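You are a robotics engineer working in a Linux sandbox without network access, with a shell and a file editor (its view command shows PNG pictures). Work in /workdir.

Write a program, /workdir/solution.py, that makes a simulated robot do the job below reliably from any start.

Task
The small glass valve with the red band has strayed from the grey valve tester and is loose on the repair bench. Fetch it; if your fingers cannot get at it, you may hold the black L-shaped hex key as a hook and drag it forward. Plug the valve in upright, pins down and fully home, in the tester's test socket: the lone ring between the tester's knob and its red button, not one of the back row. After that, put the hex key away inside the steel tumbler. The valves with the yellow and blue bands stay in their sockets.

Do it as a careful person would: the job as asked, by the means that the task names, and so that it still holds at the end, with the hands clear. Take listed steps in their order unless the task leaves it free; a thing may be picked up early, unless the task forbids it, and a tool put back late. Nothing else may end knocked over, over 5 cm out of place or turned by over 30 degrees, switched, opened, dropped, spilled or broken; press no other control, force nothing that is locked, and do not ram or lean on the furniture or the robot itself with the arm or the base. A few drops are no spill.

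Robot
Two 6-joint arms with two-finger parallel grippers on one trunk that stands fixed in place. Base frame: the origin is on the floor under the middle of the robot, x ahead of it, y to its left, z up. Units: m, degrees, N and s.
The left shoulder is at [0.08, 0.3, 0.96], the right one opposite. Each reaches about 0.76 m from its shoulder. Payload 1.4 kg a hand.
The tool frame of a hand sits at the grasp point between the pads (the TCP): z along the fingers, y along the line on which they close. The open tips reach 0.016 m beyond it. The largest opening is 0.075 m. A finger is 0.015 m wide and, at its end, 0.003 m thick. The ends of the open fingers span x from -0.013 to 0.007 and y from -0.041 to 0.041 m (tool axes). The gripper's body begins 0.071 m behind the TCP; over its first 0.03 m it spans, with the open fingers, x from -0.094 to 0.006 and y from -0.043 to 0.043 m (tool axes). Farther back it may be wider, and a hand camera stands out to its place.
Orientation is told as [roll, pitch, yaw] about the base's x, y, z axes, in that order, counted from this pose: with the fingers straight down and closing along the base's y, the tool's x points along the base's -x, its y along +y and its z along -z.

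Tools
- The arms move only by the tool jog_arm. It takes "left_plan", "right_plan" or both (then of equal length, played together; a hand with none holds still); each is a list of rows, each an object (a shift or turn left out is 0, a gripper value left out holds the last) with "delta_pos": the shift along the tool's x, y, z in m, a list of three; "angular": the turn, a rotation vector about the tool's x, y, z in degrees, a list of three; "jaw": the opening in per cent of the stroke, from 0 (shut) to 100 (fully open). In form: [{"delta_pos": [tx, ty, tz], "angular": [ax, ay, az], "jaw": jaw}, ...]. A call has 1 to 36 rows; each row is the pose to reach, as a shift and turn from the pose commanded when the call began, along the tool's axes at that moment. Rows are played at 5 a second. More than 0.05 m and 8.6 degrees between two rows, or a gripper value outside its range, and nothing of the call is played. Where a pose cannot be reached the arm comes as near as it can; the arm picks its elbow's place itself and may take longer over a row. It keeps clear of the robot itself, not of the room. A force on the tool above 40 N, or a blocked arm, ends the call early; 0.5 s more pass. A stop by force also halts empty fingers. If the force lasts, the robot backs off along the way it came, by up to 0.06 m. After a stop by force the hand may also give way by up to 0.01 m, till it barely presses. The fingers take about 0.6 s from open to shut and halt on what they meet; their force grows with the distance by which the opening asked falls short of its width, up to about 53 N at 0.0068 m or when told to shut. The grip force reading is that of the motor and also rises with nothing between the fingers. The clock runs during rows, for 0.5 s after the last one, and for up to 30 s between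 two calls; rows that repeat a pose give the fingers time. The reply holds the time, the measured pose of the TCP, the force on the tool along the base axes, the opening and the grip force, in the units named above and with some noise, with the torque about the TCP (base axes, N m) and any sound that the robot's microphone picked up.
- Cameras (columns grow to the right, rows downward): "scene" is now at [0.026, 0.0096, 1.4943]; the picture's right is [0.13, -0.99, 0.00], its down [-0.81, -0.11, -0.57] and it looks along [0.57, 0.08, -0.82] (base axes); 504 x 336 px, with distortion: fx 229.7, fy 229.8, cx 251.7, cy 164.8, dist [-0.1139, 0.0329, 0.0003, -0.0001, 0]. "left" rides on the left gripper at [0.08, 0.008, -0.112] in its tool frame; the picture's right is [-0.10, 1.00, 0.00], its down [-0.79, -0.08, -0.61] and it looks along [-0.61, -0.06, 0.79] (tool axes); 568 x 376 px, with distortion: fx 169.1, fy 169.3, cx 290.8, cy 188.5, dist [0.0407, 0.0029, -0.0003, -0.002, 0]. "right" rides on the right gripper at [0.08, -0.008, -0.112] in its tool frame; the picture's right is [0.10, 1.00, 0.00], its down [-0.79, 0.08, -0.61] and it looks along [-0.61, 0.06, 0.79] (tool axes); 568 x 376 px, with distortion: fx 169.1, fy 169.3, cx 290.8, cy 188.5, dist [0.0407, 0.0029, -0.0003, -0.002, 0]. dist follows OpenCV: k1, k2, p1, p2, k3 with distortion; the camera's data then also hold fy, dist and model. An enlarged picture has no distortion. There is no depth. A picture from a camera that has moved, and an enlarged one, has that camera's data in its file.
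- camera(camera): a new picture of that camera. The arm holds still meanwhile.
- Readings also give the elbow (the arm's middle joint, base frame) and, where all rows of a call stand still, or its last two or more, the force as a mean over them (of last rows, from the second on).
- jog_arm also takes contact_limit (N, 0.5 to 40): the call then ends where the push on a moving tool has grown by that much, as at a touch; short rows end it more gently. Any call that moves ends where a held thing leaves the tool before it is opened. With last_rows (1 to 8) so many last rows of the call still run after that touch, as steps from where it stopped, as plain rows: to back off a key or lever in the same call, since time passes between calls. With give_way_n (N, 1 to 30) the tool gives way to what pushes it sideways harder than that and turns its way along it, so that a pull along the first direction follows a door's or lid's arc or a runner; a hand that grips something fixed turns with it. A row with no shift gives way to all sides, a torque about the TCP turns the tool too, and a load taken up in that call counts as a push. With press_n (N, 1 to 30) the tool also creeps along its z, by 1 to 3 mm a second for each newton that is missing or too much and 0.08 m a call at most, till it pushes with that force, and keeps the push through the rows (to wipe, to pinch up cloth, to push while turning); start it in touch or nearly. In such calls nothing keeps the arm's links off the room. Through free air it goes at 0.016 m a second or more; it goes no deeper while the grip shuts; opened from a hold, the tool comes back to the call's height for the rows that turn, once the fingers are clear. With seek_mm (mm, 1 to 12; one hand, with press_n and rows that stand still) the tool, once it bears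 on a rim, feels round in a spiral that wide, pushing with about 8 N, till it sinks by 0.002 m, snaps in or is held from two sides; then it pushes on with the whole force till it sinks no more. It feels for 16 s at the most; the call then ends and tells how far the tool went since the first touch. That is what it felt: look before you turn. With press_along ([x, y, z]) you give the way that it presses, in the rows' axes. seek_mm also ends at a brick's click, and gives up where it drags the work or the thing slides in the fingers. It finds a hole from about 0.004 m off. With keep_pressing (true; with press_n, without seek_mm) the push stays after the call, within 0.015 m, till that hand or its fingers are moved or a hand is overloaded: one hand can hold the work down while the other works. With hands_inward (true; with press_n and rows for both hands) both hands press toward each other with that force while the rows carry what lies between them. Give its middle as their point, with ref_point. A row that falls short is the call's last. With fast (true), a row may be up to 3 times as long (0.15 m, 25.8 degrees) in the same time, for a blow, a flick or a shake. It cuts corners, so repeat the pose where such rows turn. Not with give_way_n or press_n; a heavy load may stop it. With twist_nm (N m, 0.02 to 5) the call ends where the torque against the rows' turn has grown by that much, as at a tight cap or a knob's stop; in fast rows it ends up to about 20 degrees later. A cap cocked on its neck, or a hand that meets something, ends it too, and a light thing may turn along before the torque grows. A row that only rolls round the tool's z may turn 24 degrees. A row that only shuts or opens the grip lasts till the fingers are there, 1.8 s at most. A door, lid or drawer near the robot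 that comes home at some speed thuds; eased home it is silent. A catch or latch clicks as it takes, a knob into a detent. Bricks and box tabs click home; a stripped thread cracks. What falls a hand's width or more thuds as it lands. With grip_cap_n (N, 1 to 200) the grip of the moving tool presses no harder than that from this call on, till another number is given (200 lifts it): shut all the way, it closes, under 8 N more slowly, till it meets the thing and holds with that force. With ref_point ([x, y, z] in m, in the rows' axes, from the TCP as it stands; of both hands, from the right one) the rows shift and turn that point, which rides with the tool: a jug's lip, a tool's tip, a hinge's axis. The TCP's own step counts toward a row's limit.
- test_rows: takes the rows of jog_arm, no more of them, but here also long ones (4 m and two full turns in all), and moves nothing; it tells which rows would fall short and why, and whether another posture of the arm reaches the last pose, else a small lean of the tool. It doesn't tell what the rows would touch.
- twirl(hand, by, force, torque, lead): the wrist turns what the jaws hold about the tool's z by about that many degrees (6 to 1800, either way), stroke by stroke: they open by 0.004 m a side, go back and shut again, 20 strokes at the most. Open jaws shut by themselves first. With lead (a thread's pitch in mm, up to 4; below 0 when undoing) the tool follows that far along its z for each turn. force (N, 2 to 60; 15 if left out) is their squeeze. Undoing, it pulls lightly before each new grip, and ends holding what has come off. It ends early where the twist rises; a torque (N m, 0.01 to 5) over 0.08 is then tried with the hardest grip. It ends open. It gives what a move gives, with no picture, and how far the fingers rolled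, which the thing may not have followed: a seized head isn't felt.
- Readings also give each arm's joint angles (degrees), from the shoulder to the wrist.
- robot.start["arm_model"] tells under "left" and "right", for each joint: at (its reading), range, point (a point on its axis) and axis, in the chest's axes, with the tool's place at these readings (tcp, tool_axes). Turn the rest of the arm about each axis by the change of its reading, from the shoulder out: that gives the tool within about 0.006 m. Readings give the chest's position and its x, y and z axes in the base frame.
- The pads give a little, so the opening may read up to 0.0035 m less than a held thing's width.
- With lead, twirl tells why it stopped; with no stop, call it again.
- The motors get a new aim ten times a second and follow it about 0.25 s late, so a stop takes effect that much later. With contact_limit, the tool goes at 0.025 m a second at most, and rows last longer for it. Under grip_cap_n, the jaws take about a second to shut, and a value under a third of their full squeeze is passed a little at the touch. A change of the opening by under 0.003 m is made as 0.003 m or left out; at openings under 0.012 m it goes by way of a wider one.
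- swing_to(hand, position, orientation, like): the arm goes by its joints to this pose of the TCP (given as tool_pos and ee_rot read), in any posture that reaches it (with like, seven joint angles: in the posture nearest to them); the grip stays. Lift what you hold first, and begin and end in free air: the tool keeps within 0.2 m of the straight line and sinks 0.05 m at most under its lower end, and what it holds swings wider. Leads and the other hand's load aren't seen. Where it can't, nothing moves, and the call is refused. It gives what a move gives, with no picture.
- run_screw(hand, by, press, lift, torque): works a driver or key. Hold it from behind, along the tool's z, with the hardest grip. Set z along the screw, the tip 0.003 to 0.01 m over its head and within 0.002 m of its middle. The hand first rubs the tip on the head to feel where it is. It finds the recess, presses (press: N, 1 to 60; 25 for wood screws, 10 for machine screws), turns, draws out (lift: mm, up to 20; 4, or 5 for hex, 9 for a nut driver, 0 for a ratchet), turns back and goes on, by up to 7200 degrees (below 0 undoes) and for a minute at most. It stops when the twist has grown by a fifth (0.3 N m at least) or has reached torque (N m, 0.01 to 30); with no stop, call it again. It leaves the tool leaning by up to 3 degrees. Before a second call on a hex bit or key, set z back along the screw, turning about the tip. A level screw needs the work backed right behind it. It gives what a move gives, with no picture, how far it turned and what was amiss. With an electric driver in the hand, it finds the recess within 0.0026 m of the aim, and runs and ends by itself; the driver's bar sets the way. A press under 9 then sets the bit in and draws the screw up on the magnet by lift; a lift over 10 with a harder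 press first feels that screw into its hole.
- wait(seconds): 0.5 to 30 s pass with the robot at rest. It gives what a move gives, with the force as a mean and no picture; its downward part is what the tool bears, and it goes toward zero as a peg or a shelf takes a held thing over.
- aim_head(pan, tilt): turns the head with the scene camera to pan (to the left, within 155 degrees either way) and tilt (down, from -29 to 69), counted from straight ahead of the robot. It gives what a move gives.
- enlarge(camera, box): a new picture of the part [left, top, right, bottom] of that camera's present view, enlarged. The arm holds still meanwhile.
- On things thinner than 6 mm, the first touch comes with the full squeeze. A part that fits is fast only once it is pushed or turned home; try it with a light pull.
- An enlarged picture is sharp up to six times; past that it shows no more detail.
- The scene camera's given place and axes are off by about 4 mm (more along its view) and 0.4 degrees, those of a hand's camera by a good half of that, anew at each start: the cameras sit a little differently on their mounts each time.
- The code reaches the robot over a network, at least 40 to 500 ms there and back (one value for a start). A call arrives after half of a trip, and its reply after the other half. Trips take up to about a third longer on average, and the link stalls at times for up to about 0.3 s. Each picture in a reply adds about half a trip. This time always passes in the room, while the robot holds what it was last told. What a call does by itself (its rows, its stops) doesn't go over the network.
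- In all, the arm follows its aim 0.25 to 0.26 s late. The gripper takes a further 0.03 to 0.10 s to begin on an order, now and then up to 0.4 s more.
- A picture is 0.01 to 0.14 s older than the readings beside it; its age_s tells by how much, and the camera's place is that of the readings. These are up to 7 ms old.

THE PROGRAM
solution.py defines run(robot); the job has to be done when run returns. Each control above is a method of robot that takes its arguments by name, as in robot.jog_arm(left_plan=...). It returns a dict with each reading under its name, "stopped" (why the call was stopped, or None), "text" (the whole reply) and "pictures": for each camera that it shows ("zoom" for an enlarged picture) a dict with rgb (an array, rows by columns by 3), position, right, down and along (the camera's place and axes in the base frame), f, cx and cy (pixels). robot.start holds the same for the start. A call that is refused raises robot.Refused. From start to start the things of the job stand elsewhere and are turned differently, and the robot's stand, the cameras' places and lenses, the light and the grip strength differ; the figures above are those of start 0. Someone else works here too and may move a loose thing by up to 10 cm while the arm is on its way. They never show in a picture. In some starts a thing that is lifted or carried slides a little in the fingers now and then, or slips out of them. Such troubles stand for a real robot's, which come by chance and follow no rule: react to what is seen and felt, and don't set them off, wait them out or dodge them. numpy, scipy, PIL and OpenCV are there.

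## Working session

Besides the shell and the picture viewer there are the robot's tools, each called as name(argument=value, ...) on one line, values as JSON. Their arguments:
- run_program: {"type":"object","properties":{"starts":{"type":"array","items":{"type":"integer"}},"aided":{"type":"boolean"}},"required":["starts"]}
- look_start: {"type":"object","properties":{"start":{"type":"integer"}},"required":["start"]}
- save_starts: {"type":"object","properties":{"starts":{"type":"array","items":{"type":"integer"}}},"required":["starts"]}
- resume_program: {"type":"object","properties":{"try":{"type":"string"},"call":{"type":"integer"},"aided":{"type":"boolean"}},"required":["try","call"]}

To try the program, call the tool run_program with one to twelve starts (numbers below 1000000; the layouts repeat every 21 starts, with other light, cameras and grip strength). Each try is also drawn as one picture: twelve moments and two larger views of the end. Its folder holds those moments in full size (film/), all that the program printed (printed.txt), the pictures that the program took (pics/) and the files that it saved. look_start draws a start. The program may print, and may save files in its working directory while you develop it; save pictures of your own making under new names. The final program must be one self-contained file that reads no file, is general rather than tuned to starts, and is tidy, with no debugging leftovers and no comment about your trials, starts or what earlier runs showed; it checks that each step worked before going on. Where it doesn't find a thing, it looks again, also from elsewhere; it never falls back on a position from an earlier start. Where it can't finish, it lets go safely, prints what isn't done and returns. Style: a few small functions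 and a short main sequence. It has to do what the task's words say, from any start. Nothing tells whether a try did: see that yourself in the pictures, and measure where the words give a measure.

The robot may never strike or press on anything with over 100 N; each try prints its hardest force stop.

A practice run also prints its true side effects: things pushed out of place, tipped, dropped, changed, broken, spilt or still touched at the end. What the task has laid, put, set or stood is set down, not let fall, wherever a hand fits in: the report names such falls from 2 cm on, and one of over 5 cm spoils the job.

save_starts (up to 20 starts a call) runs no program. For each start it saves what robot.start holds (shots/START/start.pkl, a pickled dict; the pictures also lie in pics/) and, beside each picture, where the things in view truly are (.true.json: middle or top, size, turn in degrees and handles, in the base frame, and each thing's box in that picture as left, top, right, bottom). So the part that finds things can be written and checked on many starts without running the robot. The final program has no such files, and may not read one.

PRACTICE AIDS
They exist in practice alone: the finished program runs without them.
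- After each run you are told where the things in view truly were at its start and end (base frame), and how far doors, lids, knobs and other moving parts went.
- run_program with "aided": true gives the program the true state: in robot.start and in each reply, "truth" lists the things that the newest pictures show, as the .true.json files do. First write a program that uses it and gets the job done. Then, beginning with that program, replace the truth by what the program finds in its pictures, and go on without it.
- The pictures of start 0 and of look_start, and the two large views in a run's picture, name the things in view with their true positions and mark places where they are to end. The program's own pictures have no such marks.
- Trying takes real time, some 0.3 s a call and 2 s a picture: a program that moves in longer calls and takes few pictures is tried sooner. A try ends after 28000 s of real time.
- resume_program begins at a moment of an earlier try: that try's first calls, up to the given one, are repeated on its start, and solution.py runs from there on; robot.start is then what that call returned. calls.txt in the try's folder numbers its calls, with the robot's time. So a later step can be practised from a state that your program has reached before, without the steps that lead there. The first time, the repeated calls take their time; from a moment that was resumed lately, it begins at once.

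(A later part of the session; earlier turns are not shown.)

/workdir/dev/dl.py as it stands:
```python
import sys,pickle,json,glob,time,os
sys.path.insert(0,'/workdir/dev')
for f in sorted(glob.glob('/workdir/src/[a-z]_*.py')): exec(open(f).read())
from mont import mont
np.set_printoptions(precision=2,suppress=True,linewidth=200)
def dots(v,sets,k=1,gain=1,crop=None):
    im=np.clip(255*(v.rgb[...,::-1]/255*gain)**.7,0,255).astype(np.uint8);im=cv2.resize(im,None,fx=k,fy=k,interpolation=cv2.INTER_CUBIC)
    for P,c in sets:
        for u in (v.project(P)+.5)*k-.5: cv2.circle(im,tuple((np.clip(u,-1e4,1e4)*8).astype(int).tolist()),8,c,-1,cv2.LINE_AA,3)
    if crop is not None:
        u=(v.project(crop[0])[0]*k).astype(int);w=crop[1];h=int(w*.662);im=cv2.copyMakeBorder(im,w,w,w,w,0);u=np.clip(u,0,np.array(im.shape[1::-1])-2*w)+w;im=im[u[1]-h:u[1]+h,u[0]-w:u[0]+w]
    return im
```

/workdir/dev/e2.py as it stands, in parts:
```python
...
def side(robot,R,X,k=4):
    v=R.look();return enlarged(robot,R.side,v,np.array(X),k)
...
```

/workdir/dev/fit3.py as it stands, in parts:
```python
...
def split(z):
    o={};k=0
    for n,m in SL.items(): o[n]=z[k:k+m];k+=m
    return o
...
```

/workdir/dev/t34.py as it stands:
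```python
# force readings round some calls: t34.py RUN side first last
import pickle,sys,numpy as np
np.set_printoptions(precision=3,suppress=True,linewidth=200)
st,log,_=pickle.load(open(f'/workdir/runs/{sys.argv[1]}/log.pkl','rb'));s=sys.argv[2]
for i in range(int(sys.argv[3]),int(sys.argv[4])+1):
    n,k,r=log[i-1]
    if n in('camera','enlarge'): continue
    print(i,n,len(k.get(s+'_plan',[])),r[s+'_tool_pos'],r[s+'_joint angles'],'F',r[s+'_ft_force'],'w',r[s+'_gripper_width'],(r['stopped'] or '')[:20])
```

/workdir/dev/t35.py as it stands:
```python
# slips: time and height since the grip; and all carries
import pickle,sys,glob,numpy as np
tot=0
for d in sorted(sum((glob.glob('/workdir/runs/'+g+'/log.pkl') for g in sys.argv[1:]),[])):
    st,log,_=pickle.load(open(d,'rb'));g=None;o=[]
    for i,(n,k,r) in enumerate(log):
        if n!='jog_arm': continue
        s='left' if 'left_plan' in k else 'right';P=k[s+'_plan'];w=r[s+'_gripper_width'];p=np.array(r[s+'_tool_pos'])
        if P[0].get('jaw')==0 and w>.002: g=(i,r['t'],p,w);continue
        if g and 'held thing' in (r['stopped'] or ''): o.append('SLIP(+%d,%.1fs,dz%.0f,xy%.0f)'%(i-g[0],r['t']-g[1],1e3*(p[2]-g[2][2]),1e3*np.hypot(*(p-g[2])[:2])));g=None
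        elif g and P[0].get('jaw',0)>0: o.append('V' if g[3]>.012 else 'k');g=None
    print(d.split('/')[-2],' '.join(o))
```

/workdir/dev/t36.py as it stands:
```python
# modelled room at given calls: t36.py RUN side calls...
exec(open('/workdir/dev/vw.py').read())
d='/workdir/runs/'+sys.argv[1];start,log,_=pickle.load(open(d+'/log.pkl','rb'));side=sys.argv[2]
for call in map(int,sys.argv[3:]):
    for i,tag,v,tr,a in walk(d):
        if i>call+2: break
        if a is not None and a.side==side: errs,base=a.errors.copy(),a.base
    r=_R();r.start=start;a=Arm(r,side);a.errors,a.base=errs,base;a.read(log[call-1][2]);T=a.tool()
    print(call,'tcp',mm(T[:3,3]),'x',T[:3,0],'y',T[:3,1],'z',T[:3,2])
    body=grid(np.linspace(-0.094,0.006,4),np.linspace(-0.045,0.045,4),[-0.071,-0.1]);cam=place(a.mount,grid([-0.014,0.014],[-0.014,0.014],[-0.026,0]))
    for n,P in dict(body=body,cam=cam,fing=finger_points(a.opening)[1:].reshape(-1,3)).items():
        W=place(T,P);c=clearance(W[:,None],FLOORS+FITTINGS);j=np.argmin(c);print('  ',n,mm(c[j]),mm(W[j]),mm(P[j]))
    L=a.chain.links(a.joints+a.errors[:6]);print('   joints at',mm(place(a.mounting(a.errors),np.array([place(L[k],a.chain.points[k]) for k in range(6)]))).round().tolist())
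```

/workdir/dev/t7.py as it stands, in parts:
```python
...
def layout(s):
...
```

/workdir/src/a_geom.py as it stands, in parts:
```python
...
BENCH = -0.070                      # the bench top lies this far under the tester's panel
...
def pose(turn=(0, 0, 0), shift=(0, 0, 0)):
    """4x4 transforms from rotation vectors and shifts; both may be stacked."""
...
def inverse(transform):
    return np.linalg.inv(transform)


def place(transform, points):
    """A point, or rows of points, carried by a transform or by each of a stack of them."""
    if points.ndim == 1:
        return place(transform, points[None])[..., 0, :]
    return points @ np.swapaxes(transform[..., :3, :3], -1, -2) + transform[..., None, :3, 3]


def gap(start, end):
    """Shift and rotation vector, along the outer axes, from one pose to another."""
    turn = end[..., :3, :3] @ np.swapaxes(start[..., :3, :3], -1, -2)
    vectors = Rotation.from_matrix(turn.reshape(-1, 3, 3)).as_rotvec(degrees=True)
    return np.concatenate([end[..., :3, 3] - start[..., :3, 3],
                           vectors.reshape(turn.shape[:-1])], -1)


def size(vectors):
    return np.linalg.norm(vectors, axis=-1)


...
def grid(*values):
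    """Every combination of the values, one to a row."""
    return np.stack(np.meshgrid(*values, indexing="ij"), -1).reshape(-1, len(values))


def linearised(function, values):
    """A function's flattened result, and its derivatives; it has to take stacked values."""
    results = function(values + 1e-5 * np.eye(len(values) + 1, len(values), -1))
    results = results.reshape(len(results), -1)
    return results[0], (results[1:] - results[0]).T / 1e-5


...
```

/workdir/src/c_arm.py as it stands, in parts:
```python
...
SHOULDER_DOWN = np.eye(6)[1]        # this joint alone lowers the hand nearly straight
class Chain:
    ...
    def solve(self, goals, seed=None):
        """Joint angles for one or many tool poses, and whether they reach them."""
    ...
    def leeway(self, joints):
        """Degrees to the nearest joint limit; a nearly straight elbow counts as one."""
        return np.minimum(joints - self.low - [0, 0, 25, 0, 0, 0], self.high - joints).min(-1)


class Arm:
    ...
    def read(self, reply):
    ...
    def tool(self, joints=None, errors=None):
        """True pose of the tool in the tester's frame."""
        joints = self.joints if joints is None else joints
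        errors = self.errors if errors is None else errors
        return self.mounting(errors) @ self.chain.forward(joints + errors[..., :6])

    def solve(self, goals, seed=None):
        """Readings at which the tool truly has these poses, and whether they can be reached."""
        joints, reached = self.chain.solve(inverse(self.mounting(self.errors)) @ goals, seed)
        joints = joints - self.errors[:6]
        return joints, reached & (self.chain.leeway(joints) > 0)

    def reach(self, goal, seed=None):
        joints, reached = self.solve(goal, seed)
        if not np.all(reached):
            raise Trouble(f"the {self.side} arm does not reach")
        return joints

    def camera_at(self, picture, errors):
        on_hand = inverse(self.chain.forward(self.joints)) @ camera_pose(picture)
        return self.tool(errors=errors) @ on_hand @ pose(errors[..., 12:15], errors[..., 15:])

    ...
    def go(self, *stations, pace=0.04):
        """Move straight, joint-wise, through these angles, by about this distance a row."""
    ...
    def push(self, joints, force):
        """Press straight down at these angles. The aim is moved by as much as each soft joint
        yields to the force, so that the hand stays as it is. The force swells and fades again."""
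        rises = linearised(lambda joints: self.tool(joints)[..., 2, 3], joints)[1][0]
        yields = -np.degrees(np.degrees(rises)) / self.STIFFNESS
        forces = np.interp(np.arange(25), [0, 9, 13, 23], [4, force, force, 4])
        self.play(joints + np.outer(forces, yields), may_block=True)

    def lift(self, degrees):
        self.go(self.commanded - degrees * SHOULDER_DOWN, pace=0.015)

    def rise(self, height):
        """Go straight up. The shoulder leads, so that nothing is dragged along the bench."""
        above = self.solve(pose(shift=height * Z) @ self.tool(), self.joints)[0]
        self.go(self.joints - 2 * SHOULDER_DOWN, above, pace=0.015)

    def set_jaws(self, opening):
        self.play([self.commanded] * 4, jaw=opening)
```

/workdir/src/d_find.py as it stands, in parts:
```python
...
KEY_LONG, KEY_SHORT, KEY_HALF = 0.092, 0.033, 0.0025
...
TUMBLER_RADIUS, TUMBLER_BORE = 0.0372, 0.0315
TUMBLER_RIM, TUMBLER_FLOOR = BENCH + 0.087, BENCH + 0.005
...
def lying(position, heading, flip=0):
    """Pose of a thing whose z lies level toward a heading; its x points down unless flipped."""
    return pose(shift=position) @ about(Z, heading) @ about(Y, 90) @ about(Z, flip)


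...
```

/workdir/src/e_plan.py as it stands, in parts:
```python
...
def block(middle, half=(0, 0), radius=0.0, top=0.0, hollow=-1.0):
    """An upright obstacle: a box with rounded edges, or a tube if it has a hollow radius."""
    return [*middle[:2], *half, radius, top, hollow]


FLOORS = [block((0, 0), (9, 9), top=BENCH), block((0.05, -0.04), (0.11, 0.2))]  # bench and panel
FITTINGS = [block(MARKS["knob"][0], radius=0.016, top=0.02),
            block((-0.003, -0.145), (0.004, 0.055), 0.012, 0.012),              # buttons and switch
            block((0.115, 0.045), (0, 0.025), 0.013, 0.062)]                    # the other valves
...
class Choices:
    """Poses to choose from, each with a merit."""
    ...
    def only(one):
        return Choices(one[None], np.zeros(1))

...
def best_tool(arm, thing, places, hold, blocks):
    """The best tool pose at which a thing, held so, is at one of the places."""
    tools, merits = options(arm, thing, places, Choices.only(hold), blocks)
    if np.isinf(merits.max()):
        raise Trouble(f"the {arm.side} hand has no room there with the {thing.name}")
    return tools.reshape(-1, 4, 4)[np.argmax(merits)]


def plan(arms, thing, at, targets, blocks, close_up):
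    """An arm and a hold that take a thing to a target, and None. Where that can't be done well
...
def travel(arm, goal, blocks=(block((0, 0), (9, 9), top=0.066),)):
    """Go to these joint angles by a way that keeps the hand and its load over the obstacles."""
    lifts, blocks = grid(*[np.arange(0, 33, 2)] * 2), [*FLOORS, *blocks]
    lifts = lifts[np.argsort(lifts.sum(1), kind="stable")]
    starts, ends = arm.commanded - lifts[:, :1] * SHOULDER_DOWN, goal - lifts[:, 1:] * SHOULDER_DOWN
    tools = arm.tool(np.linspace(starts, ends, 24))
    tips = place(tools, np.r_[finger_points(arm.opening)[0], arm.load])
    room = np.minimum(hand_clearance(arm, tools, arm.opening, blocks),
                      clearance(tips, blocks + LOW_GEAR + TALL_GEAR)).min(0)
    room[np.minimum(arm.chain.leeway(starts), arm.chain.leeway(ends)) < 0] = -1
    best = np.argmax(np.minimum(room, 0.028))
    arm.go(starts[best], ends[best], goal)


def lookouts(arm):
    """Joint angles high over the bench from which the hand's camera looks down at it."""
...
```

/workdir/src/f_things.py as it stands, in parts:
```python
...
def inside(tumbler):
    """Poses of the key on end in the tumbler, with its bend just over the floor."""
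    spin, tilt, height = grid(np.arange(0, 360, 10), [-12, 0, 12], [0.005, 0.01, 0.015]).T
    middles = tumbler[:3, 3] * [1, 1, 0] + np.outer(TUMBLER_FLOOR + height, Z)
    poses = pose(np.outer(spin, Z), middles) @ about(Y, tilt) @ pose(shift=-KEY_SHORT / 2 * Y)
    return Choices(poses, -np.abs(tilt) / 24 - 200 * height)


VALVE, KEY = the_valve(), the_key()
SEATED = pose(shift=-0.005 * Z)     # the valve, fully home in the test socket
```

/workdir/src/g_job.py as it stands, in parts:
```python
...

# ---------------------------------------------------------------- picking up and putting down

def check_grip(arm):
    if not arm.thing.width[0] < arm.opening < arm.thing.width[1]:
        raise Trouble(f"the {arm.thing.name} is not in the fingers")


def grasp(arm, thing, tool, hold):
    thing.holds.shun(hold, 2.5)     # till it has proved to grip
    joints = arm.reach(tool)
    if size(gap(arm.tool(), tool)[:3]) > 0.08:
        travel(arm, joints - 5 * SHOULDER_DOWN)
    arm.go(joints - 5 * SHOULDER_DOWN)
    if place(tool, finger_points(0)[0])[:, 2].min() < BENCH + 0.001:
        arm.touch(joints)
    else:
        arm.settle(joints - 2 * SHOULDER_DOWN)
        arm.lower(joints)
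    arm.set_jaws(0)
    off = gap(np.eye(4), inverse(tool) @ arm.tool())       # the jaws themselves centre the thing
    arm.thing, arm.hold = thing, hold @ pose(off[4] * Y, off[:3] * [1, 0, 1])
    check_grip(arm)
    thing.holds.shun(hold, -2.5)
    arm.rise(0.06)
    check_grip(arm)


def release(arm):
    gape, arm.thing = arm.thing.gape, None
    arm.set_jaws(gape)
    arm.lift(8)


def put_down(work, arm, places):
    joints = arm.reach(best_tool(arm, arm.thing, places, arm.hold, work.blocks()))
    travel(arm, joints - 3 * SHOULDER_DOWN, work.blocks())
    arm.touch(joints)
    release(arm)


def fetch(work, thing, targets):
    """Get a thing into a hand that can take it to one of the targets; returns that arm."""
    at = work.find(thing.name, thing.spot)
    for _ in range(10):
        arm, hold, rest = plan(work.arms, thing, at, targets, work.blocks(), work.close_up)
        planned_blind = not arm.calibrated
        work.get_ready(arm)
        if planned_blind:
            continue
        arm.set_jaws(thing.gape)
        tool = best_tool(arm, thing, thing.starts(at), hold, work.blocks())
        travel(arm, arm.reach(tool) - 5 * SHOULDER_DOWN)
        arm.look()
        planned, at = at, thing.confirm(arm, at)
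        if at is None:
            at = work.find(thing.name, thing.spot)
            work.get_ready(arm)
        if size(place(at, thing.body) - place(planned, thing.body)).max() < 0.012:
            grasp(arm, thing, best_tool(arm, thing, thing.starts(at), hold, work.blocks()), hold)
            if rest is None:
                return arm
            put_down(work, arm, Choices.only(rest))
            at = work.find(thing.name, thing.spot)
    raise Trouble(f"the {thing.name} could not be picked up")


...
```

```bash
cd /workdir && python3 - <<'E'
def sub(f,a,b):
    s=open('src/'+f).read();assert s.count(a)==1,(f,a,s.count(a));open('src/'+f,'w').write(s.replace(a,b))
sub('c_arm.py','''    def camera_at(self''','''    def rates(self, joints):
        """How far a degree of each joint moves the tool along x, y and z."""
        return linearised(lambda joints: self.tool(joints)[..., :3, 3], joints)[1]

    def column(self, joints, height):
        """Angles, 0.01 m apart, by which shoulder and elbow raise the tool straight up."""
        path = [joints]
        for _ in range(round(100 * height)):
            steps = np.linalg.pinv(self.rates(path[-1]) * [0, 1, 1, 0, 0, 0], 0.05)
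            path.append(path[-1] + 0.01 * steps @ Z)
        return np.array(path)

    def camera_at(self''')
sub('c_arm.py','''        rises = linearised(lambda joints: self.tool(joints)[..., 2, 3], joints)[1][0]
        yields = -np.degrees(np.degrees(rises)) / self.STIFFNESS
''','''        yields = -np.degrees(np.degrees(Z @ self.rates(joints))) / self.STIFFNESS
''')
sub('c_arm.py','''    def rise(self, height):
        """Go straight up. The shoulder leads, so that nothing is dragged along the bench."""
        above = self.solve(pose(shift=height * Z) @ self.tool(), self.joints)[0]
        self.go(self.joints - 2 * SHOULDER_DOWN, above, pace=0.015)
''','''    def rise(self, height):
        self.go(*self.column(self.joints, height), pace=0.015)
''')
sub('e_plan.py','''    lifts, blocks = grid(*[np.arange(0, 33, 2)] * 2), [*FLOORS, *blocks]
    lifts = lifts[np.argsort(lifts.sum(1), kind="stable")]
    starts, ends = arm.commanded - lifts[:, :1] * SHOULDER_DOWN, goal - lifts[:, 1:] * SHOULDER_DOWN
    tools = arm.tool(np.linspace(starts, ends, 24))
''','''    up, down = (arm.column(joints, 0.24)[::2] for joints in (arm.commanded, goal))
    lifts, blocks = grid(range(len(up)), range(len(down))), [*FLOORS, *blocks]
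    lifts = lifts[np.argsort(lifts.sum(1), kind="stable")]
    starts, ends = up[lifts[:, 0]], down[lifts[:, 1]]
    tools = arm.tool(np.linspace(starts, ends, 24))
''')
sub('e_plan.py','''    best = np.argmax(np.minimum(room, 0.028))
    arm.go(starts[best], ends[best], goal)
''','''    first, last = lifts[np.argmax(np.minimum(room, 0.028))]
    arm.go(*up[:first + 1], *down[last::-1])
''')
sub('g_job.py','''    if size(gap(arm.tool(), tool)[:3]) > 0.08:
        travel(arm, joints - 5 * SHOULDER_DOWN)
    arm.go(joints - 5 * SHOULDER_DOWN)
''','''    if size(gap(arm.tool(), tool)[:3]) > 0.08:
        travel(arm, arm.column(joints, 0.05)[-1])
    arm.go(arm.column(joints, 0.05)[-1])
''')
sub('g_job.py','''    arm.set_jaws(gape)
    arm.lift(8)
''','''    arm.set_jaws(gape)
    arm.rise(0.07)
''')
sub('g_job.py','travel(arm, joints - 3 * SHOULDER_DOWN, work.blocks())','travel(arm, arm.column(joints, 0.03)[-1], work.blocks())')
sub('g_job.py','travel(arm, arm.reach(tool) - 5 * SHOULDER_DOWN)','travel(arm, arm.column(arm.reach(tool), 0.05)[-1])')
E
cat > dev/t37.py <<'E'
# column straightness and travel room
exec(open('/workdir/dev/t7.py').read().split("if __name__")[0])
for s in (4,11,18):
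    r,arms,T,S=layout(s);arms=[a for a in arms if len(lookouts(a))>50];I=inverse(S)
    tum=pose(shift=place(I,np.array([T['steel tumbler']['centre']]))[0]*[1,1,0]+TUMBLER_RIM*Z)
    blocks=FITTINGS+[block(tum[:2,3],radius=TUMBLER_RADIUS,top=TUMBLER_RIM,hollow=.031)]
    clutter=lambda *a:[]
    for th,at,tg in [(VALVE,pose(shift=[.074,.26,BENCH]),Choices.only(SEATED)),(KEY,lying([-.08,.1,BENCH+KEY_HALF],100),inside(tum)),(KEY,lying([-.11,.3,BENCH+KEY_HALF],-100),inside(tum))]:
        a,h,rest=plan(arms,th,at,tg,blocks,None)
        for nm,g in(('take',best_tool(a,th,th.starts(at),h,blocks)),('put',best_tool(a,th,tg if rest is None else Choices.only(rest),h,blocks))):
            q=a.reach(g);C=a.column(q,.24);P=a.tool(C)[:,:3,3]-g[:3,3];old=a.tool(q-12*SHOULDER_DOWN)[:3,3]-g[:3,3]
            print(s,th.name,nm,a.side[0],q.round(),'col',(P[[5,12,24]]*1e3).round().astype(int).tolist(),'dq',(C[-1]-q)[1:3].round(),'lee',a.chain.leeway(C[[12,24]]).round(),'old',(old*1e3).round())
print(a.chain.low,a.chain.high)
E
python3 dev/t37.py
```

```text
4 valve take l [-67.  35.  96.   5.  92.   2.] col [[0, 0, 50], [-1, 0, 120], [-2, -1, 240]] dq [-25.  -2.] lee [71. 67.] old [  8.   3. 109.]
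4 valve put l [-36.   7. 118.  10.  92.   2.] col [[-1, 0, 50], [-1, 0, 120], [-3, 0, 240]] dq [-22. -10.] lee [58. 67.] old [-2.  0. 85.]
4 key take l [-80.  35.  99.  55.  72.  64.] col [[-1, 0, 50], [-2, -1, 120], [-3, -2, 240]] dq [-43.   1.] lee [33. 33.] old [15. 11. 69.]
4 key put l [  2.  17. 117. -12.  87.  -2.] col [[0, 0, 50], [-1, 1, 120], [-2, 2, 240]] dq [-21.  -8.] lee [59. 66.] old [-2.  2. 99.]
4 key take l [ -53.   16.  134.   20.  118. -110.] col [[-1, 0, 50], [-2, 0, 119], [-4, -1, 240]] dq [-46.   1.] lee [8. 8.] old [19.  3. 64.]
4 key put l [  2.  20. 105.   8.  88.  -2.] col [[0, 0, 50], [-1, 1, 120], [-2, 2, 240]] dq [-20.  -9.] lee [72. 69.] old [ -2.   2. 100.]
11 valve take l [15. 58. 57. 12. 88. -2.] col [[0, 0, 50], [-1, 0, 120], [-2, 1, 240]] dq [-19.  -3.] lee [32. 27.] old [  5.  -1. 135.]
11 valve put l [37. 55. 47. 25. 91.  0.] col [[0, 0, 50], [-1, 1, 120], [-2, 1, 240]] dq [-12. -14.] lee [17.  5.] old [ -8.   6. 132.]
11 key take r [ 32.  41.  90.  11. 104.  17.] col [[0, 0, 50], [-1, -1, 120], [-2, -1, 240]] dq [-28.   1.] lee [67. 64.] old [ 13.   8. 109.]
11 key put r [ 44.  57.  59.  33. 116.  36.] col [[0, 0, 50], [-1, -1, 120], [-2, -2, 240]] dq [-25.   2.] lee [37. 34.] old [ 10.  10. 119.]
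11 key take l [ 24.  55.  56.  69.  90. -76.] col [[-1, 0, 50], [-1, 1, 120], [-2, 1, 240]] dq [-30.   1.] lee [19. 19.] old [14. -6. 98.]
11 key put l [ 24.  52.  62.  66.  90. -96.] col [[-1, 0, 50], [-1, 1, 120], [-2, 1, 240]] dq [-30.   1.] lee [22. 22.] old [14. -6. 99.]
18 valve take l [-2. 61. 48. 26. 89. -1.] col [[0, 0, 50], [-1, 0, 120], [-2, 0, 240]] dq [-20.  -2.] lee [24. 19.] old [  7.   0. 131.]
18 valve put l [23. 51. 53. 32. 89. -1.] col [[0, 0, 50], [-1, 0, 120], [-2, 1, 240]] dq [-15. -11.] lee [24. 15.] old [ -6.   2. 124.]
18 key take l [-5. 48. 75. 55. 70. 96.] col [[-1, 0, 50], [-1, 0, 120], [-3, 0, 240]] dq [-31.   1.] lee [22. 22.] old [16.  1. 95.]
18 key put l [47. 58. 48. 16. 87. -2.] col [[0, 0, 50], [-1, 1, 120], [-1, 1, 240]] dq [-13. -12.] lee [20.  9.] old [ -4.   5. 137.]
18 key take l [ 15.  46.  80.  57. 110. -84.] col [[-1, 0, 50], [-1, 0, 120], [-3, 1, 240]] dq [-33.   1.] lee [31. 31.] old [16. -4. 88.]
18 key put l [47. 58. 48. 16. 87. -2.] col [[0, 0, 50], [-1, 1, 120], [-1, 1, 240]] dq [-13. -12.] lee [20.  9.] old [ -4.   5. 137.]
[-148.  -88.    2.  -88.    2. -118.] [173. 118. 175.  88. 178. 118.]
```

```bash
cd /workdir && python3 - <<'E'
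def sub(f,a,b):
    s=open('src/'+f).read();assert s.count(a)==1,(f,a,s.count(a));open('src/'+f,'w').write(s.replace(a,b))
sub('g_job.py','''    if size(gap(arm.tool(), tool)[:3]) > 0.08:
        travel(arm, arm.column(joints, 0.05)[-1])
    arm.go(arm.column(joints, 0.05)[-1])
''','''    over = arm.column(joints, HOVER)[-1]
    if size(gap(arm.tool(), tool)[:3]) > HOVER + 0.03:
        travel(arm, over)
    arm.go(over)
''')
sub('g_job.py','arm.column(arm.reach(tool), 0.05)','arm.column(arm.reach(tool), HOVER)')
sub('g_job.py','''picking up and putting down

''','''picking up and putting down

HOVER = 0.05                        # the hand takes its last look from this far over its goal


''')
E
dev/build.sh dev/x0.py && awk 'length>100' src/*.py | head
```

```text
(no output)
```

run_program(starts=[107,130,145,134,141,139], aided=true)

```text
start 107: the program ran to its end; ended at 209 s after 125 calls; force stops 0; side effects: none; picture: runs/035_start107/film.png
truly, at the start (base frame, m): banded valve middle [0.304, 0.686, 0.853], turned 45.0 degrees; valve tester test socket middle [0.436, 0.45, 0.892], turned -45.0 degrees; hex key middle [0.209, 0.53, 0.822], turned -71.0 degrees; steel tumbler middle [0.598, 0.222, 0.865], turned -75.0 degrees; small parts drawer middle [0.132, 0.768, 0.716], slid to 0.0 (shut 0.0, open 0.3); soldering iron middle [0.213, 0.892, 0.863], turned -45.0 degrees; solder reel middle [0.28, 0.803, 0.834], turned 45.0 degrees; soldering iron stand middle [0.195, 0.874, 0.846], turned -45.0 degrees; iron cord middle [0.032, 0.912, 0.826]; heater voltage knob middle [0.368, 0.517, 0.899], turned to 0.0 degrees (shut 0.0, open 120.0); banded valve middle [0.467, 0.581, 0.918], turned -45.0 degrees; extractor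 power switch middle [0.441, 0.787, 0.861], turned to -7.0 degrees (shut -7.0, open 7.0); fume extractor middle [0.436, 0.846, 0.917], turned -45.0 degrees; extractor fan middle [0.441, 0.851, 0.935], turned to -0.0 degrees (shut 0.0, open 360.0); banded valve middle [0.503, 0.545, 0.918], turned -45.0 degrees
truly, at the end (base frame, m): banded valve middle [0.436, 0.45, 0.918], turned 8.0 degrees; hex key middle [0.613, 0.217, 0.87], turned 169.0 degrees; steel tumbler middle [0.599, 0.222, 0.865], turned -75.0 degrees; soldering iron middle [0.213, 0.892, 0.863], turned -45.0 degrees; heater voltage knob middle [0.368, 0.517, 0.899], turned to 0.0 degrees (shut 0.0, open 120.0); iron cord middle [0.032, 0.912, 0.826]; solder reel middle [0.28, 0.803, 0.834], turned 45.0 degrees; soldering iron stand middle [0.195, 0.874, 0.846], turned -45.0 degrees; small parts drawer middle [0.132, 0.768, 0.716], slid to 0.0 (shut 0.0, open 0.3)
truly, parts that move: small parts drawer slides from 0 (shut) to 300 (open) mm: 0 at the start, 0 to 0 on the way, 0 at the end; heater voltage knob turns from 0 (shut) to 120 (open) degrees: 0 at the start, 0 to 0 on the way, 0 at the end; extractor power switch turns from -7 (shut) to 7 (open) degrees: -7 at the start, -7 to -7 on the way, -7 at the end; extractor fan turns from 0 (shut) to 360 (open) degrees: -0 at the start, -0 to -0 on the way, -0 at the end; emission test button slides from 0 (shut) to 3 (open) mm: -0 at the start, -0 to -0 on the way, -0 at the end; shorts test button slides from 0 (shut) to 3 (open) mm: -0 at the start, -0 to -0 on the way, -0 at the end; valve tester power switch turns from -7 (shut) to 7 (open) degrees: -7 at the start, -7 to -7 on the way, -7 at the end; supply voltage knob turns from 0 (shut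) to 210 (open) degrees: 0 at the start, 0 to 0 on the way, 0 at the end
A try went wrong: the key is not in the fingers.

start 130: the program ran to its end; ended at 1056 s after 506 calls; force stops 0; side effects: none; picture: runs/035_start130/film.png
truly, at the start (base frame, m): banded valve middle [0.269, 0.792, 0.853], turned 45.0 degrees; hex key middle [0.141, 0.653, 0.822], turned 123.0 degrees; steel tumbler middle [0.553, 0.294, 0.864], turned 57.0 degrees; shorts test button middle [0.499, 0.45, 0.894], slid to -0.0 (shut 0.0, open 0.003); emission test button middle [0.46, 0.489, 0.894], slid to -0.0 (shut 0.0, open 0.003); pickup winder crank middle [0.649, 0.196, 0.895], turned to 0.0 degrees (shut 0.0, open 360.0); string drawer middle [0.45, 0.521, 0.716], slid to 0.0 (shut 0.0, open 0.3); emission meter needle middle [0.531, 0.563, 0.894], turned to -0.0 degrees (shut 0.0, open 80.0)
truly, at the end (base frame, m): banded valve middle [0.4, 0.556, 0.918], turned 10.0 degrees; valve tester test socket middle [0.4, 0.556, 0.892], turned -45.0 degrees; steel tumbler middle [0.553, 0.294, 0.864], turned 57.0 degrees; heater voltage knob middle [0.333, 0.623, 0.899], turned to 0.0 degrees (shut 0.0, open 120.0)
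truly, parts that move: shorts test button slides from 0 (shut) to 3 (open) mm: -0 at the start, -0 to -0 on the way, -0 at the end; emission test button slides from 0 (shut) to 3 (open) mm: -0 at the start, -0 to -0 on the way, -0 at the end; pickup winder crank turns from 0 (shut) to 360 (open) degrees: 0 at the start, 0 to 0 on the way, 0 at the end; string drawer slides from 0 (shut) to 300 (open) mm: 0 at the start, 0 to 0 on the way, 0 at the end; emission meter needle turns from 0 (shut) to 80 (open) degrees: -0 at the start, -0 to -0 on the way, -0 at the end; crimping lever turns from -50 (shut) to 3 (open) degrees: -50 at the start, -50 to -50 on the way, -50 at the end; dummy load switch turns from -7 (shut) to 7 (open) degrees: -7 at the start, -7 to -7 on the way, -7 at the end; heater voltage knob turns from 0 (shut) to 120 (open) degrees: 0 at the start, 0 to 0 on the way, 0 at the end
A try went wrong: the left arm stopped: stopped in row 8 (left hand): the held thing left the tool; the commanded pose is now the measured one.
A try went wrong: the left arm stopped: stopped in row 9 (left hand): the held thing left the tool; the commanded pose is now the measured one.
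A try went wrong: the left arm stopped: stopped in row 7 (left hand): the held thing left the tool; the commanded pose is now the measured one.
A try went wrong: the key is nowhere to be seen.
A try went wrong: the key is nowhere to be seen.
A try went wrong: the key is nowhere to be seen.
A try went wrong: the key is nowhere to be seen.
A try went wrong: the key is nowhere to be seen.
A try went wrong: the key is nowhere to be seen.
A try went wrong: the key is nowhere to be seen.
A try went wrong: the key is nowhere to be seen.
A try went wrong: the key is nowhere to be seen.
Not done: putting the key away, as every try went wrong.

start 145: the program ran to its end; ended at 748 s after 294 calls; force stops 0; side effects: none; picture: runs/035_start145/film.png
truly, at the start (base frame, m): banded valve middle [0.7, 0.12, 0.853], turned 0.0 degrees; valve tester test socket middle [0.626, -0.14, 0.892], turned -90.0 degrees; hex key middle [0.544, 0.091, 0.822], turned 34.0 degrees; steel tumbler middle [0.526, -0.263, 0.864], turned 15.0 degrees; shorts test button middle [0.621, -0.285, 0.894], slid to -0.0 (shut 0.0, open 0.003); emission test button middle [0.621, -0.23, 0.894], slid to -0.0 (shut 0.0, open 0.003); small parts drawer middle [0.636, 0.3, 0.716], slid to 0.0 (shut 0.0, open 0.3); string drawer middle [0.636, -0.2, 0.716], slid to 0.0 (shut 0.0, open 0.3); pickup winder crank middle [0.548, -0.57, 0.895], turned to 0.0 degrees (shut 0.0, open 360.0); iron cord middle [0.667, 0.472, 0.826]; turns counter reset button middle [0.608, -0.54, 0.944], slid to -0.0 (shut 0.0, open 0.003); heater voltage knob middle [0.626, -0.045, 0.899], turned to 0.0 degrees (shut 0.0, open 120.0); soldering iron middle [0.781, 0.33, 0.863], turned -90.0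 degrees; soldering iron stand middle [0.756, 0.33, 0.846], turned -90.0 degrees; solder reel middle [0.766, 0.22, 0.834], turned 0.0 degrees; banded valve middle [0.741, -0.12, 0.918], turned -90.0 degrees
truly, at the end (base frame, m): banded valve middle [0.597, -0.012, 0.923], turned -8.0 degrees; valve tester test socket middle [0.626, -0.14, 0.892], turned -90.0 degrees; hex key middle [0.544, 0.091, 0.822], turned 34.0 degrees; steel tumbler middle [0.526, -0.263, 0.864], turned 15.0 degrees; pickup winder crank middle [0.548, -0.57, 0.895], turned to 0.0 degrees (shut 0.0, open 360.0); turns counter reset button middle [0.608, -0.54, 0.944], slid to -0.0 (shut 0.0, open 0.003); crimping lever middle [0.599, -0.75, 1.007], turned to -50.0 degrees (shut -50.0, open 3.0)
truly, parts that move: shorts test button slides from 0 (shut) to 3 (open) mm: -0 at the start, -0 to -0 on the way, -0 at the end; emission test button slides from 0 (shut) to 3 (open) mm: -0 at the start, -0 to -0 on the way, -0 at the end; small parts drawer slides from 0 (shut) to 300 (open) mm: 0 at the start, 0 to 0 on the way, 0 at the end; string drawer slides from 0 (shut) to 300 (open) mm: 0 at the start, 0 to 0 on the way, 0 at the end; pickup winder crank turns from 0 (shut) to 360 (open) degrees: 0 at the start, 0 to 0 on the way, 0 at the end; turns counter reset button slides from 0 (shut) to 3 (open) mm: -0 at the start, -0 to -0 on the way, -0 at the end; heater voltage knob turns from 0 (shut) to 120 (open) degrees: 0 at the start, 0 to 0 on the way, 0 at the end; crimping lever turns from -50 (shut) to 3 (open) degrees: -50 at the start, -50 to -50 on the way, -50 at the end
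A try went wrong: the left hand has no room there with the valve.
A try went wrong: the valve is not in the fingers.
A try went wrong: the valve is not in the fingers.
A try went wrong: the valve is not in the fingers.
A try went wrong: the valve is not in the fingers.
A try went wrong: the valve is not in the fingers.
A try went wrong: the valve is not in the fingers.
A try went wrong: the valve is not in the fingers.
A try went wrong: the valve is not in the fingers.
A try went wrong: the valve is not in the fingers.
A try went wrong: the valve is not in the fingers.
A try went wrong: the valve is not in the fingers.
Not done: plugging the valve in and putting the key away, as every try went wrong.

start 134: the program ran to its end; ended at 286 s after 125 calls; force stops 0; side effects: none; picture: runs/035_start134/film.png
truly, at the start (base frame, m): banded valve middle [0.7, 0.37, 0.853], turned 0.0 degrees; valve tester test socket middle [0.626, 0.11, 0.892], turned -90.0 degrees; hex key middle [0.525, 0.423, 0.822], turned -16.0 degrees; steel tumbler middle [0.534, -0.186, 0.864], turned -45.0 degrees; pickup winder crank middle [0.548, -0.32, 0.895], turned to 0.0 degrees (shut 0.0, open 360.0); heater voltage knob middle [0.626, 0.205, 0.899], turned to 0.0 degrees (shut 0.0, open 120.0); crimping lever middle [0.599, -0.5, 1.007], turned to -50.0 degrees (shut -50.0, open 3.0); valve tester power switch middle [0.626, -0.09, 0.896], turned to -7.0 degrees (shut -7.0, open 7.0); pickup bobbin middle [0.716, -0.29, 0.895], turned to 0.0 degrees (shut 0.0, open 360.0); shorts test button middle [0.621, -0.035, 0.894], slid to -0.0 (shut 0.0, open 0.003); waxing sponge middle [0.536, -0.62, 0.836]; emission test button middle [0.621, 0.02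, 0.894], slid to -0.0 (shut 0.0, open 0.003); banded valve middle [0.741, 0.18, 0.918], turned -90.0 degrees; banded valve middle [0.741, 0.13, 0.918], turned -90.0 degrees; small parts drawer middle [0.636, 0.55, 0.716], slid to 0.0 (shut 0.0, open 0.3); string drawer middle [0.636, 0.05, 0.716], slid to 0.0 (shut 0.0, open 0.3)
truly, at the end (base frame, m): banded valve middle [0.625, 0.111, 0.918], turned -28.0 degrees; valve tester test socket middle [0.626, 0.11, 0.892], turned -90.0 degrees; hex key middle [0.543, -0.193, 0.869], turned 141.0 degrees; steel tumbler middle [0.534, -0.186, 0.864], turned -45.0 degrees; crimping lever middle [0.599, -0.5, 1.007], turned to -50.0 degrees (shut -50.0, open 3.0); waxing sponge middle [0.536, -0.62, 0.836]; pickup winder crank middle [0.548, -0.32, 0.895], turned to 0.0 degrees (shut 0.0, open 360.0); turns counter reset button middle [0.608, -0.29, 0.944], slid to -0.0 (shut 0.0, open 0.003)
truly, parts that move: pickup winder crank turns from 0 (shut) to 360 (open) degrees: 0 at the start, 0 to 0 on the way, 0 at the end; heater voltage knob turns from 0 (shut) to 120 (open) degrees: 0 at the start, 0 to 0 on the way, 0 at the end; crimping lever turns from -50 (shut) to 3 (open) degrees: -50 at the start, -50 to -50 on the way, -50 at the end; valve tester power switch turns from -7 (shut) to 7 (open) degrees: -7 at the start, -7 to -7 on the way, -7 at the end; pickup bobbin turns from 0 (shut) to 360 (open) degrees: 0 at the start, 0 to 0 on the way, 0 at the end; shorts test button slides from 0 (shut) to 3 (open) mm: -0 at the start, -0 to -0 on the way, -0 at the end; emission test button slides from 0 (shut) to 3 (open) mm: -0 at the start, -0 to -0 on the way, -0 at the end; small parts drawer slides from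 0 (shut) to 300 (open) mm: 0 at the start, 0 to 0 on the way, 0 at the end

start 141: the program ran to its end; ended at 260 s after 141 calls; force stops 0; side effects: none; picture: runs/035_start141/film.png
truly, at the start (base frame, m): banded valve middle [0.7, 0.27, 0.853], turned 0.0 degrees; valve tester test socket middle [0.626, 0.01, 0.892], turned -90.0 degrees; hex key middle [0.516, 0.218, 0.822], turned 146.0 degrees; steel tumbler middle [0.53, -0.086, 0.864], turned -95.0 degrees; pickup winder crank middle [0.548, -0.42, 0.895], turned to 0.0 degrees (shut 0.0, open 360.0); turns counter reset button middle [0.608, -0.39, 0.944], slid to -0.0 (shut 0.0, open 0.003); valve tester power switch middle [0.626, -0.19, 0.896], turned to -7.0 degrees (shut -7.0, open 7.0); shorts test button middle [0.621, -0.135, 0.894], slid to -0.0 (shut 0.0, open 0.003); heater voltage knob middle [0.626, 0.105, 0.899], turned to 0.0 degrees (shut 0.0, open 120.0); emission test button middle [0.621, -0.08, 0.894], slid to -0.0 (shut 0.0, open 0.003); small parts drawer middle [0.636, 0.45, 0.716], slid to 0.0 (shut 0.0, open 0.3); solder reel middle [0.766, 0.37, 0.834], turned 0.0 degrees; crimping lever middle [0.599, -0.6, 1.007], turned to -50.0 degrees (shut -50.0, open 3.0); string drawer middle [0.636, -0.05, 0.716], slid to 0.0 (shut 0.0, open 0.3); soldering iron middle [0.781, 0.48, 0.863], turned -90.0 degrees; soldering iron stand middle [0.756, 0.48, 0.846], turned -90.0 degrees
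truly, at the end (base frame, m): banded valve middle [0.626, 0.01, 0.918], turned -24.0 degrees; hex key middle [0.539, -0.089, 0.871], turned 159.0 degrees; steel tumbler middle [0.53, -0.086, 0.864], turned -95.0 degrees; crimping lever middle [0.599, -0.6, 1.007], turned to -50.0 degrees (shut -50.0, open 3.0); pickup winder crank middle [0.548, -0.42, 0.895], turned to 0.0 degrees (shut 0.0, open 360.0); turns counter reset button middle [0.608, -0.39, 0.944], slid to -0.0 (shut 0.0, open 0.003); waxing sponge middle [0.536, -0.72, 0.836]
truly, parts that move: pickup winder crank turns from 0 (shut) to 360 (open) degrees: 0 at the start, 0 to 0 on the way, 0 at the end; turns counter reset button slides from 0 (shut) to 3 (open) mm: -0 at the start, -0 to -0 on the way, -0 at the end; valve tester power switch turns from -7 (shut) to 7 (open) degrees: -7 at the start, -7 to -7 on the way, -7 at the end; shorts test button slides from 0 (shut) to 3 (open) mm: -0 at the start, -0 to -0 on the way, -0 at the end; heater voltage knob turns from 0 (shut) to 120 (open) degrees: 0 at the start, 0 to 0 on the way, 0 at the end; emission test button slides from 0 (shut) to 3 (open) mm: -0 at the start, -0 to -0 on the way, -0 at the end; small parts drawer slides from 0 (shut) to 300 (open) mm: 0 at the start, 0 to 0 on the way, 0 at the end; crimping lever turns from -50 (shut) to 3 (open) degrees: -50 at the start, -50 to -50 on the way, -50 at the end
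A try went wrong: the left arm stopped: stopped in row 8 (left hand): the held thing left the tool; the commanded pose is now the measured one.

start 139: the program ran to its end; ended at 240 s after 120 calls; force stops 0; side effects: none; picture: runs/035_start139/film.png
truly, at the start (base frame, m): banded valve middle [0.7, 0.22, 0.853], turned 0.0 degrees; valve tester test socket middle [0.626, -0.04, 0.892], turned -90.0 degrees; hex key middle [0.519, 0.067, 0.822], turned -64.0 degrees; steel tumbler middle [0.514, -0.151, 0.864], turned 69.0 degrees; pickup winder crank middle [0.548, -0.47, 0.895], turned to 0.0 degrees (shut 0.0, open 360.0); valve tester power switch middle [0.626, -0.24, 0.896], turned to -7.0 degrees (shut -7.0, open 7.0); shorts test button middle [0.621, -0.185, 0.894], slid to -0.0 (shut 0.0, open 0.003); turns counter reset button middle [0.608, -0.44, 0.944], slid to -0.0 (shut 0.0, open 0.003); emission test button middle [0.621, -0.13, 0.894], slid to -0.0 (shut 0.0, open 0.003); small parts drawer middle [0.636, 0.4, 0.716], slid to 0.0 (shut 0.0, open 0.3); heater voltage knob middle [0.626, 0.055, 0.899], turned to 0.0 degrees (shut 0.0, open 120.0); string drawer middle [0.636, -0.1, 0.716], slid to 0.0 (shut 0.0, open 0.3); soldering iron middle [0.781, 0.43, 0.863], turned -90.0 degrees; solder reel middle [0.766, 0.32, 0.834], turned 0.0 degrees; soldering iron stand middle [0.756, 0.43, 0.846], turned -90.0 degrees; iron cord middle [0.667, 0.572, 0.826]
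truly, at the end (base frame, m): banded valve middle [0.627, -0.04, 0.918], turned -22.0 degrees; valve tester test socket middle [0.626, -0.04, 0.892], turned -90.0 degrees; hex key middle [0.521, -0.147, 0.872], turned -177.0 degrees; steel tumbler middle [0.514, -0.151, 0.864], turned 69.0 degrees; pickup winder crank middle [0.548, -0.47, 0.895], turned to 0.0 degrees (shut 0.0, open 360.0); crimping lever middle [0.599, -0.65, 1.007], turned to -50.0 degrees (shut -50.0, open 3.0); turns counter reset button middle [0.608, -0.44, 0.944], slid to -0.0 (shut 0.0, open 0.003)
truly, parts that move: pickup winder crank turns from 0 (shut) to 360 (open) degrees: 0 at the start, 0 to 0 on the way, 0 at the end; valve tester power switch turns from -7 (shut) to 7 (open) degrees: -7 at the start, -7 to -7 on the way, -7 at the end; shorts test button slides from 0 (shut) to 3 (open) mm: -0 at the start, -0 to -0 on the way, -0 at the end; turns counter reset button slides from 0 (shut) to 3 (open) mm: -0 at the start, -0 to -0 on the way, -0 at the end; emission test button slides from 0 (shut) to 3 (open) mm: -0 at the start, -0 to -0 on the way, -0 at the end; small parts drawer slides from 0 (shut) to 300 (open) mm: 0 at the start, 0 to 0 on the way, 0 at the end; heater voltage knob turns from 0 (shut) to 120 (open) degrees: 0 at the start, 0 to 0 on the way, 0 at the end; string drawer slides from 0 (shut) to 300 (open) mm: 0 at the start, 0 to 0 on the way, 0 at the end
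```

```bash
cd /workdir; ls -la runs/035_start130/log.pkl runs/035_start145/log.pkl; (timeout 500 python3 dev/rp.py 035_start145 > runs/035_start145/rp.txt 2>&1 &  timeout 500 python3 dev/rp.py 035_start130 > runs/035_start130/rp.txt 2>&1; wait); grep -v -E "^[0-9]+ (key|tum|body) " runs/035_start145/rp.txt | cut -c1-130 | head -50; echo; grep -v -E "^[0-9]+ (key|tum|body|cal) " runs/035_start130/rp.txt | sed -n '/plan key/,$p' | cut -c1-90 | grep -v "A try" | head -60
```

```text
-rw-r--r-- 1 agent agent 166908882 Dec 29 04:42 runs/035_start130/log.pkl
-rw-r--r-- 1 agent agent  61609169 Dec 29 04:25 runs/035_start145/log.pkl
== 035_start145 294 calls
13 plan valve left hold 13 [-35. 130.]
25 cal left None [ 0.7 -0.5  0.9  2.3  0.4 -1.3  1.3 -0.8 -0. ] [ 3. -1. -3.]
25 plan valve left hold 19 None
29 confirm valve None
43 grip 18.7 [ 73.3 257.5 -37. ]
44   moved valve [ 75 257   9] yaw4 tilt4
44 grip 18.5 [ 74.1 256.   13. ]
A try went wrong: the left hand has no room there with the valve.
44 grip 18.5 [ 74.1 256.   13. ]
45   moved valve [-31 130  68] yaw-8 tilt4
46   moved valve [-30 130  59] yaw-8 tilt3
47   moved valve [-32 130  46] yaw-8 tilt2
48   moved valve [-32 130  33] yaw-8 tilt1
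49 touch [ 2.6 -1.7 -1.4] tips 110.5
55 plan valve left hold 10 [-35. 130.]
59 confirm valve None
A try went wrong: the valve is not in the fingers.
77 plan valve left hold 19 None
81 confirm valve None
A try went wrong: the valve is not in the fingers.
99 plan valve left hold 19 None
103 confirm valve None
A try went wrong: the valve is not in the fingers.
121 plan valve left hold 9 [-35. 130.]
125 confirm valve None
A try went wrong: the valve is not in the fingers.
143 plan valve left hold 8 [-35. 130.]
147 confirm valve None
A try went wrong: the valve is not in the fingers.
165 plan valve left hold 19 None
169 confirm valve None
A try went wrong: the valve is not in the fingers.
187 plan valve left hold 19 None
191 confirm valve None
A try went wrong: the valve is not in the fingers.
209 plan valve left hold 8 [-35. 130.]
213 confirm valve None
A try went wrong: the valve is not in the fingers.
231 plan valve left hold 9 [-35. 130.]
235 confirm valve None
A try went wrong: the valve is not in the fingers.
253 plan valve left hold 19 None
257 confirm valve None
A try went wrong: the valve is not in the fingers.
275 plan valve left hold 8 [-35. 130.]
279 confirm valve None
A try went wrong: the valve is not in the fingers.
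Not done: plugging the valve in and putting the key away, as every try went wrong.

75 plan key left hold 22 None
77   moved key [-80 301 -67] yaw126 tilt0
78   moved key [-67 319 -68] yaw127 tilt0
79 confirm key None
91 plan key left hold 124 [-126.5  -96. ]
95 confirm key [-65.7 323.4 -67.5]
100 touch [1.2 0.  3. ] tips 3.0
101 grip 4.4 [-65.6 323.4 -67.5]
102   moved key [-79 301 -68] yaw140 tilt0
102 ! stopped in row 8 (left hand): the held thing left  None
123 plan key left hold 52 [-126.5  -96. ]
127 confirm key [-77.7 305.4 -67.5]
132 touch [1.3 0.4 3.8] tips 3.8
133 grip 4.7 [-78.3 305.4 -67.5]
134   moved key [-77 302 -17] yaw142 tilt6
134 grip 4.7 [-77.6 306.5 -15.5]
135   moved key [-110  -45   69] yaw-46 tilt24
136   moved key [-115  -47  -35] yaw-45 tilt6
137   moved key [-112  -48  -57] yaw-45 tilt2
139   moved key [-114  -49  -67] yaw-45 tilt0
140 touch [-2.   0.5 -1.7] tips 1.8
151 plan key left hold 16 None
155 confirm key [-115.9  -48.9  -67.5]
160 touch [-0.3 -0.8 -0.7] tips -0.8
161 grip 4.4 [-114.8  -48.9  -67.6]
162   moved key [-113  -48   -8] yaw-46 tilt11
162 grip 4.4 [-112.   -47.2   -7.6]
163   moved key [-153 -109  -68] yaw65 tilt0
163 ! stopped in row 9 (left hand): the held thing left  None
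175 plan key left hold 22 None
180 confirm key [-156.2 -108.2  -67.5]
186 touch [-1.7  3.7 -8.5] tips -8.9
187   moved key [-155 -103  -67] yaw65 tilt0
187 grip 4.4 [-157.7 -104.1  -67. ]
188   moved key [-531    6 -843] yaw-6 tilt2
188 ! stopped in row 7 (left hand): the held thing left  thud
Not done: putting the key away, as every try went wrong.
```

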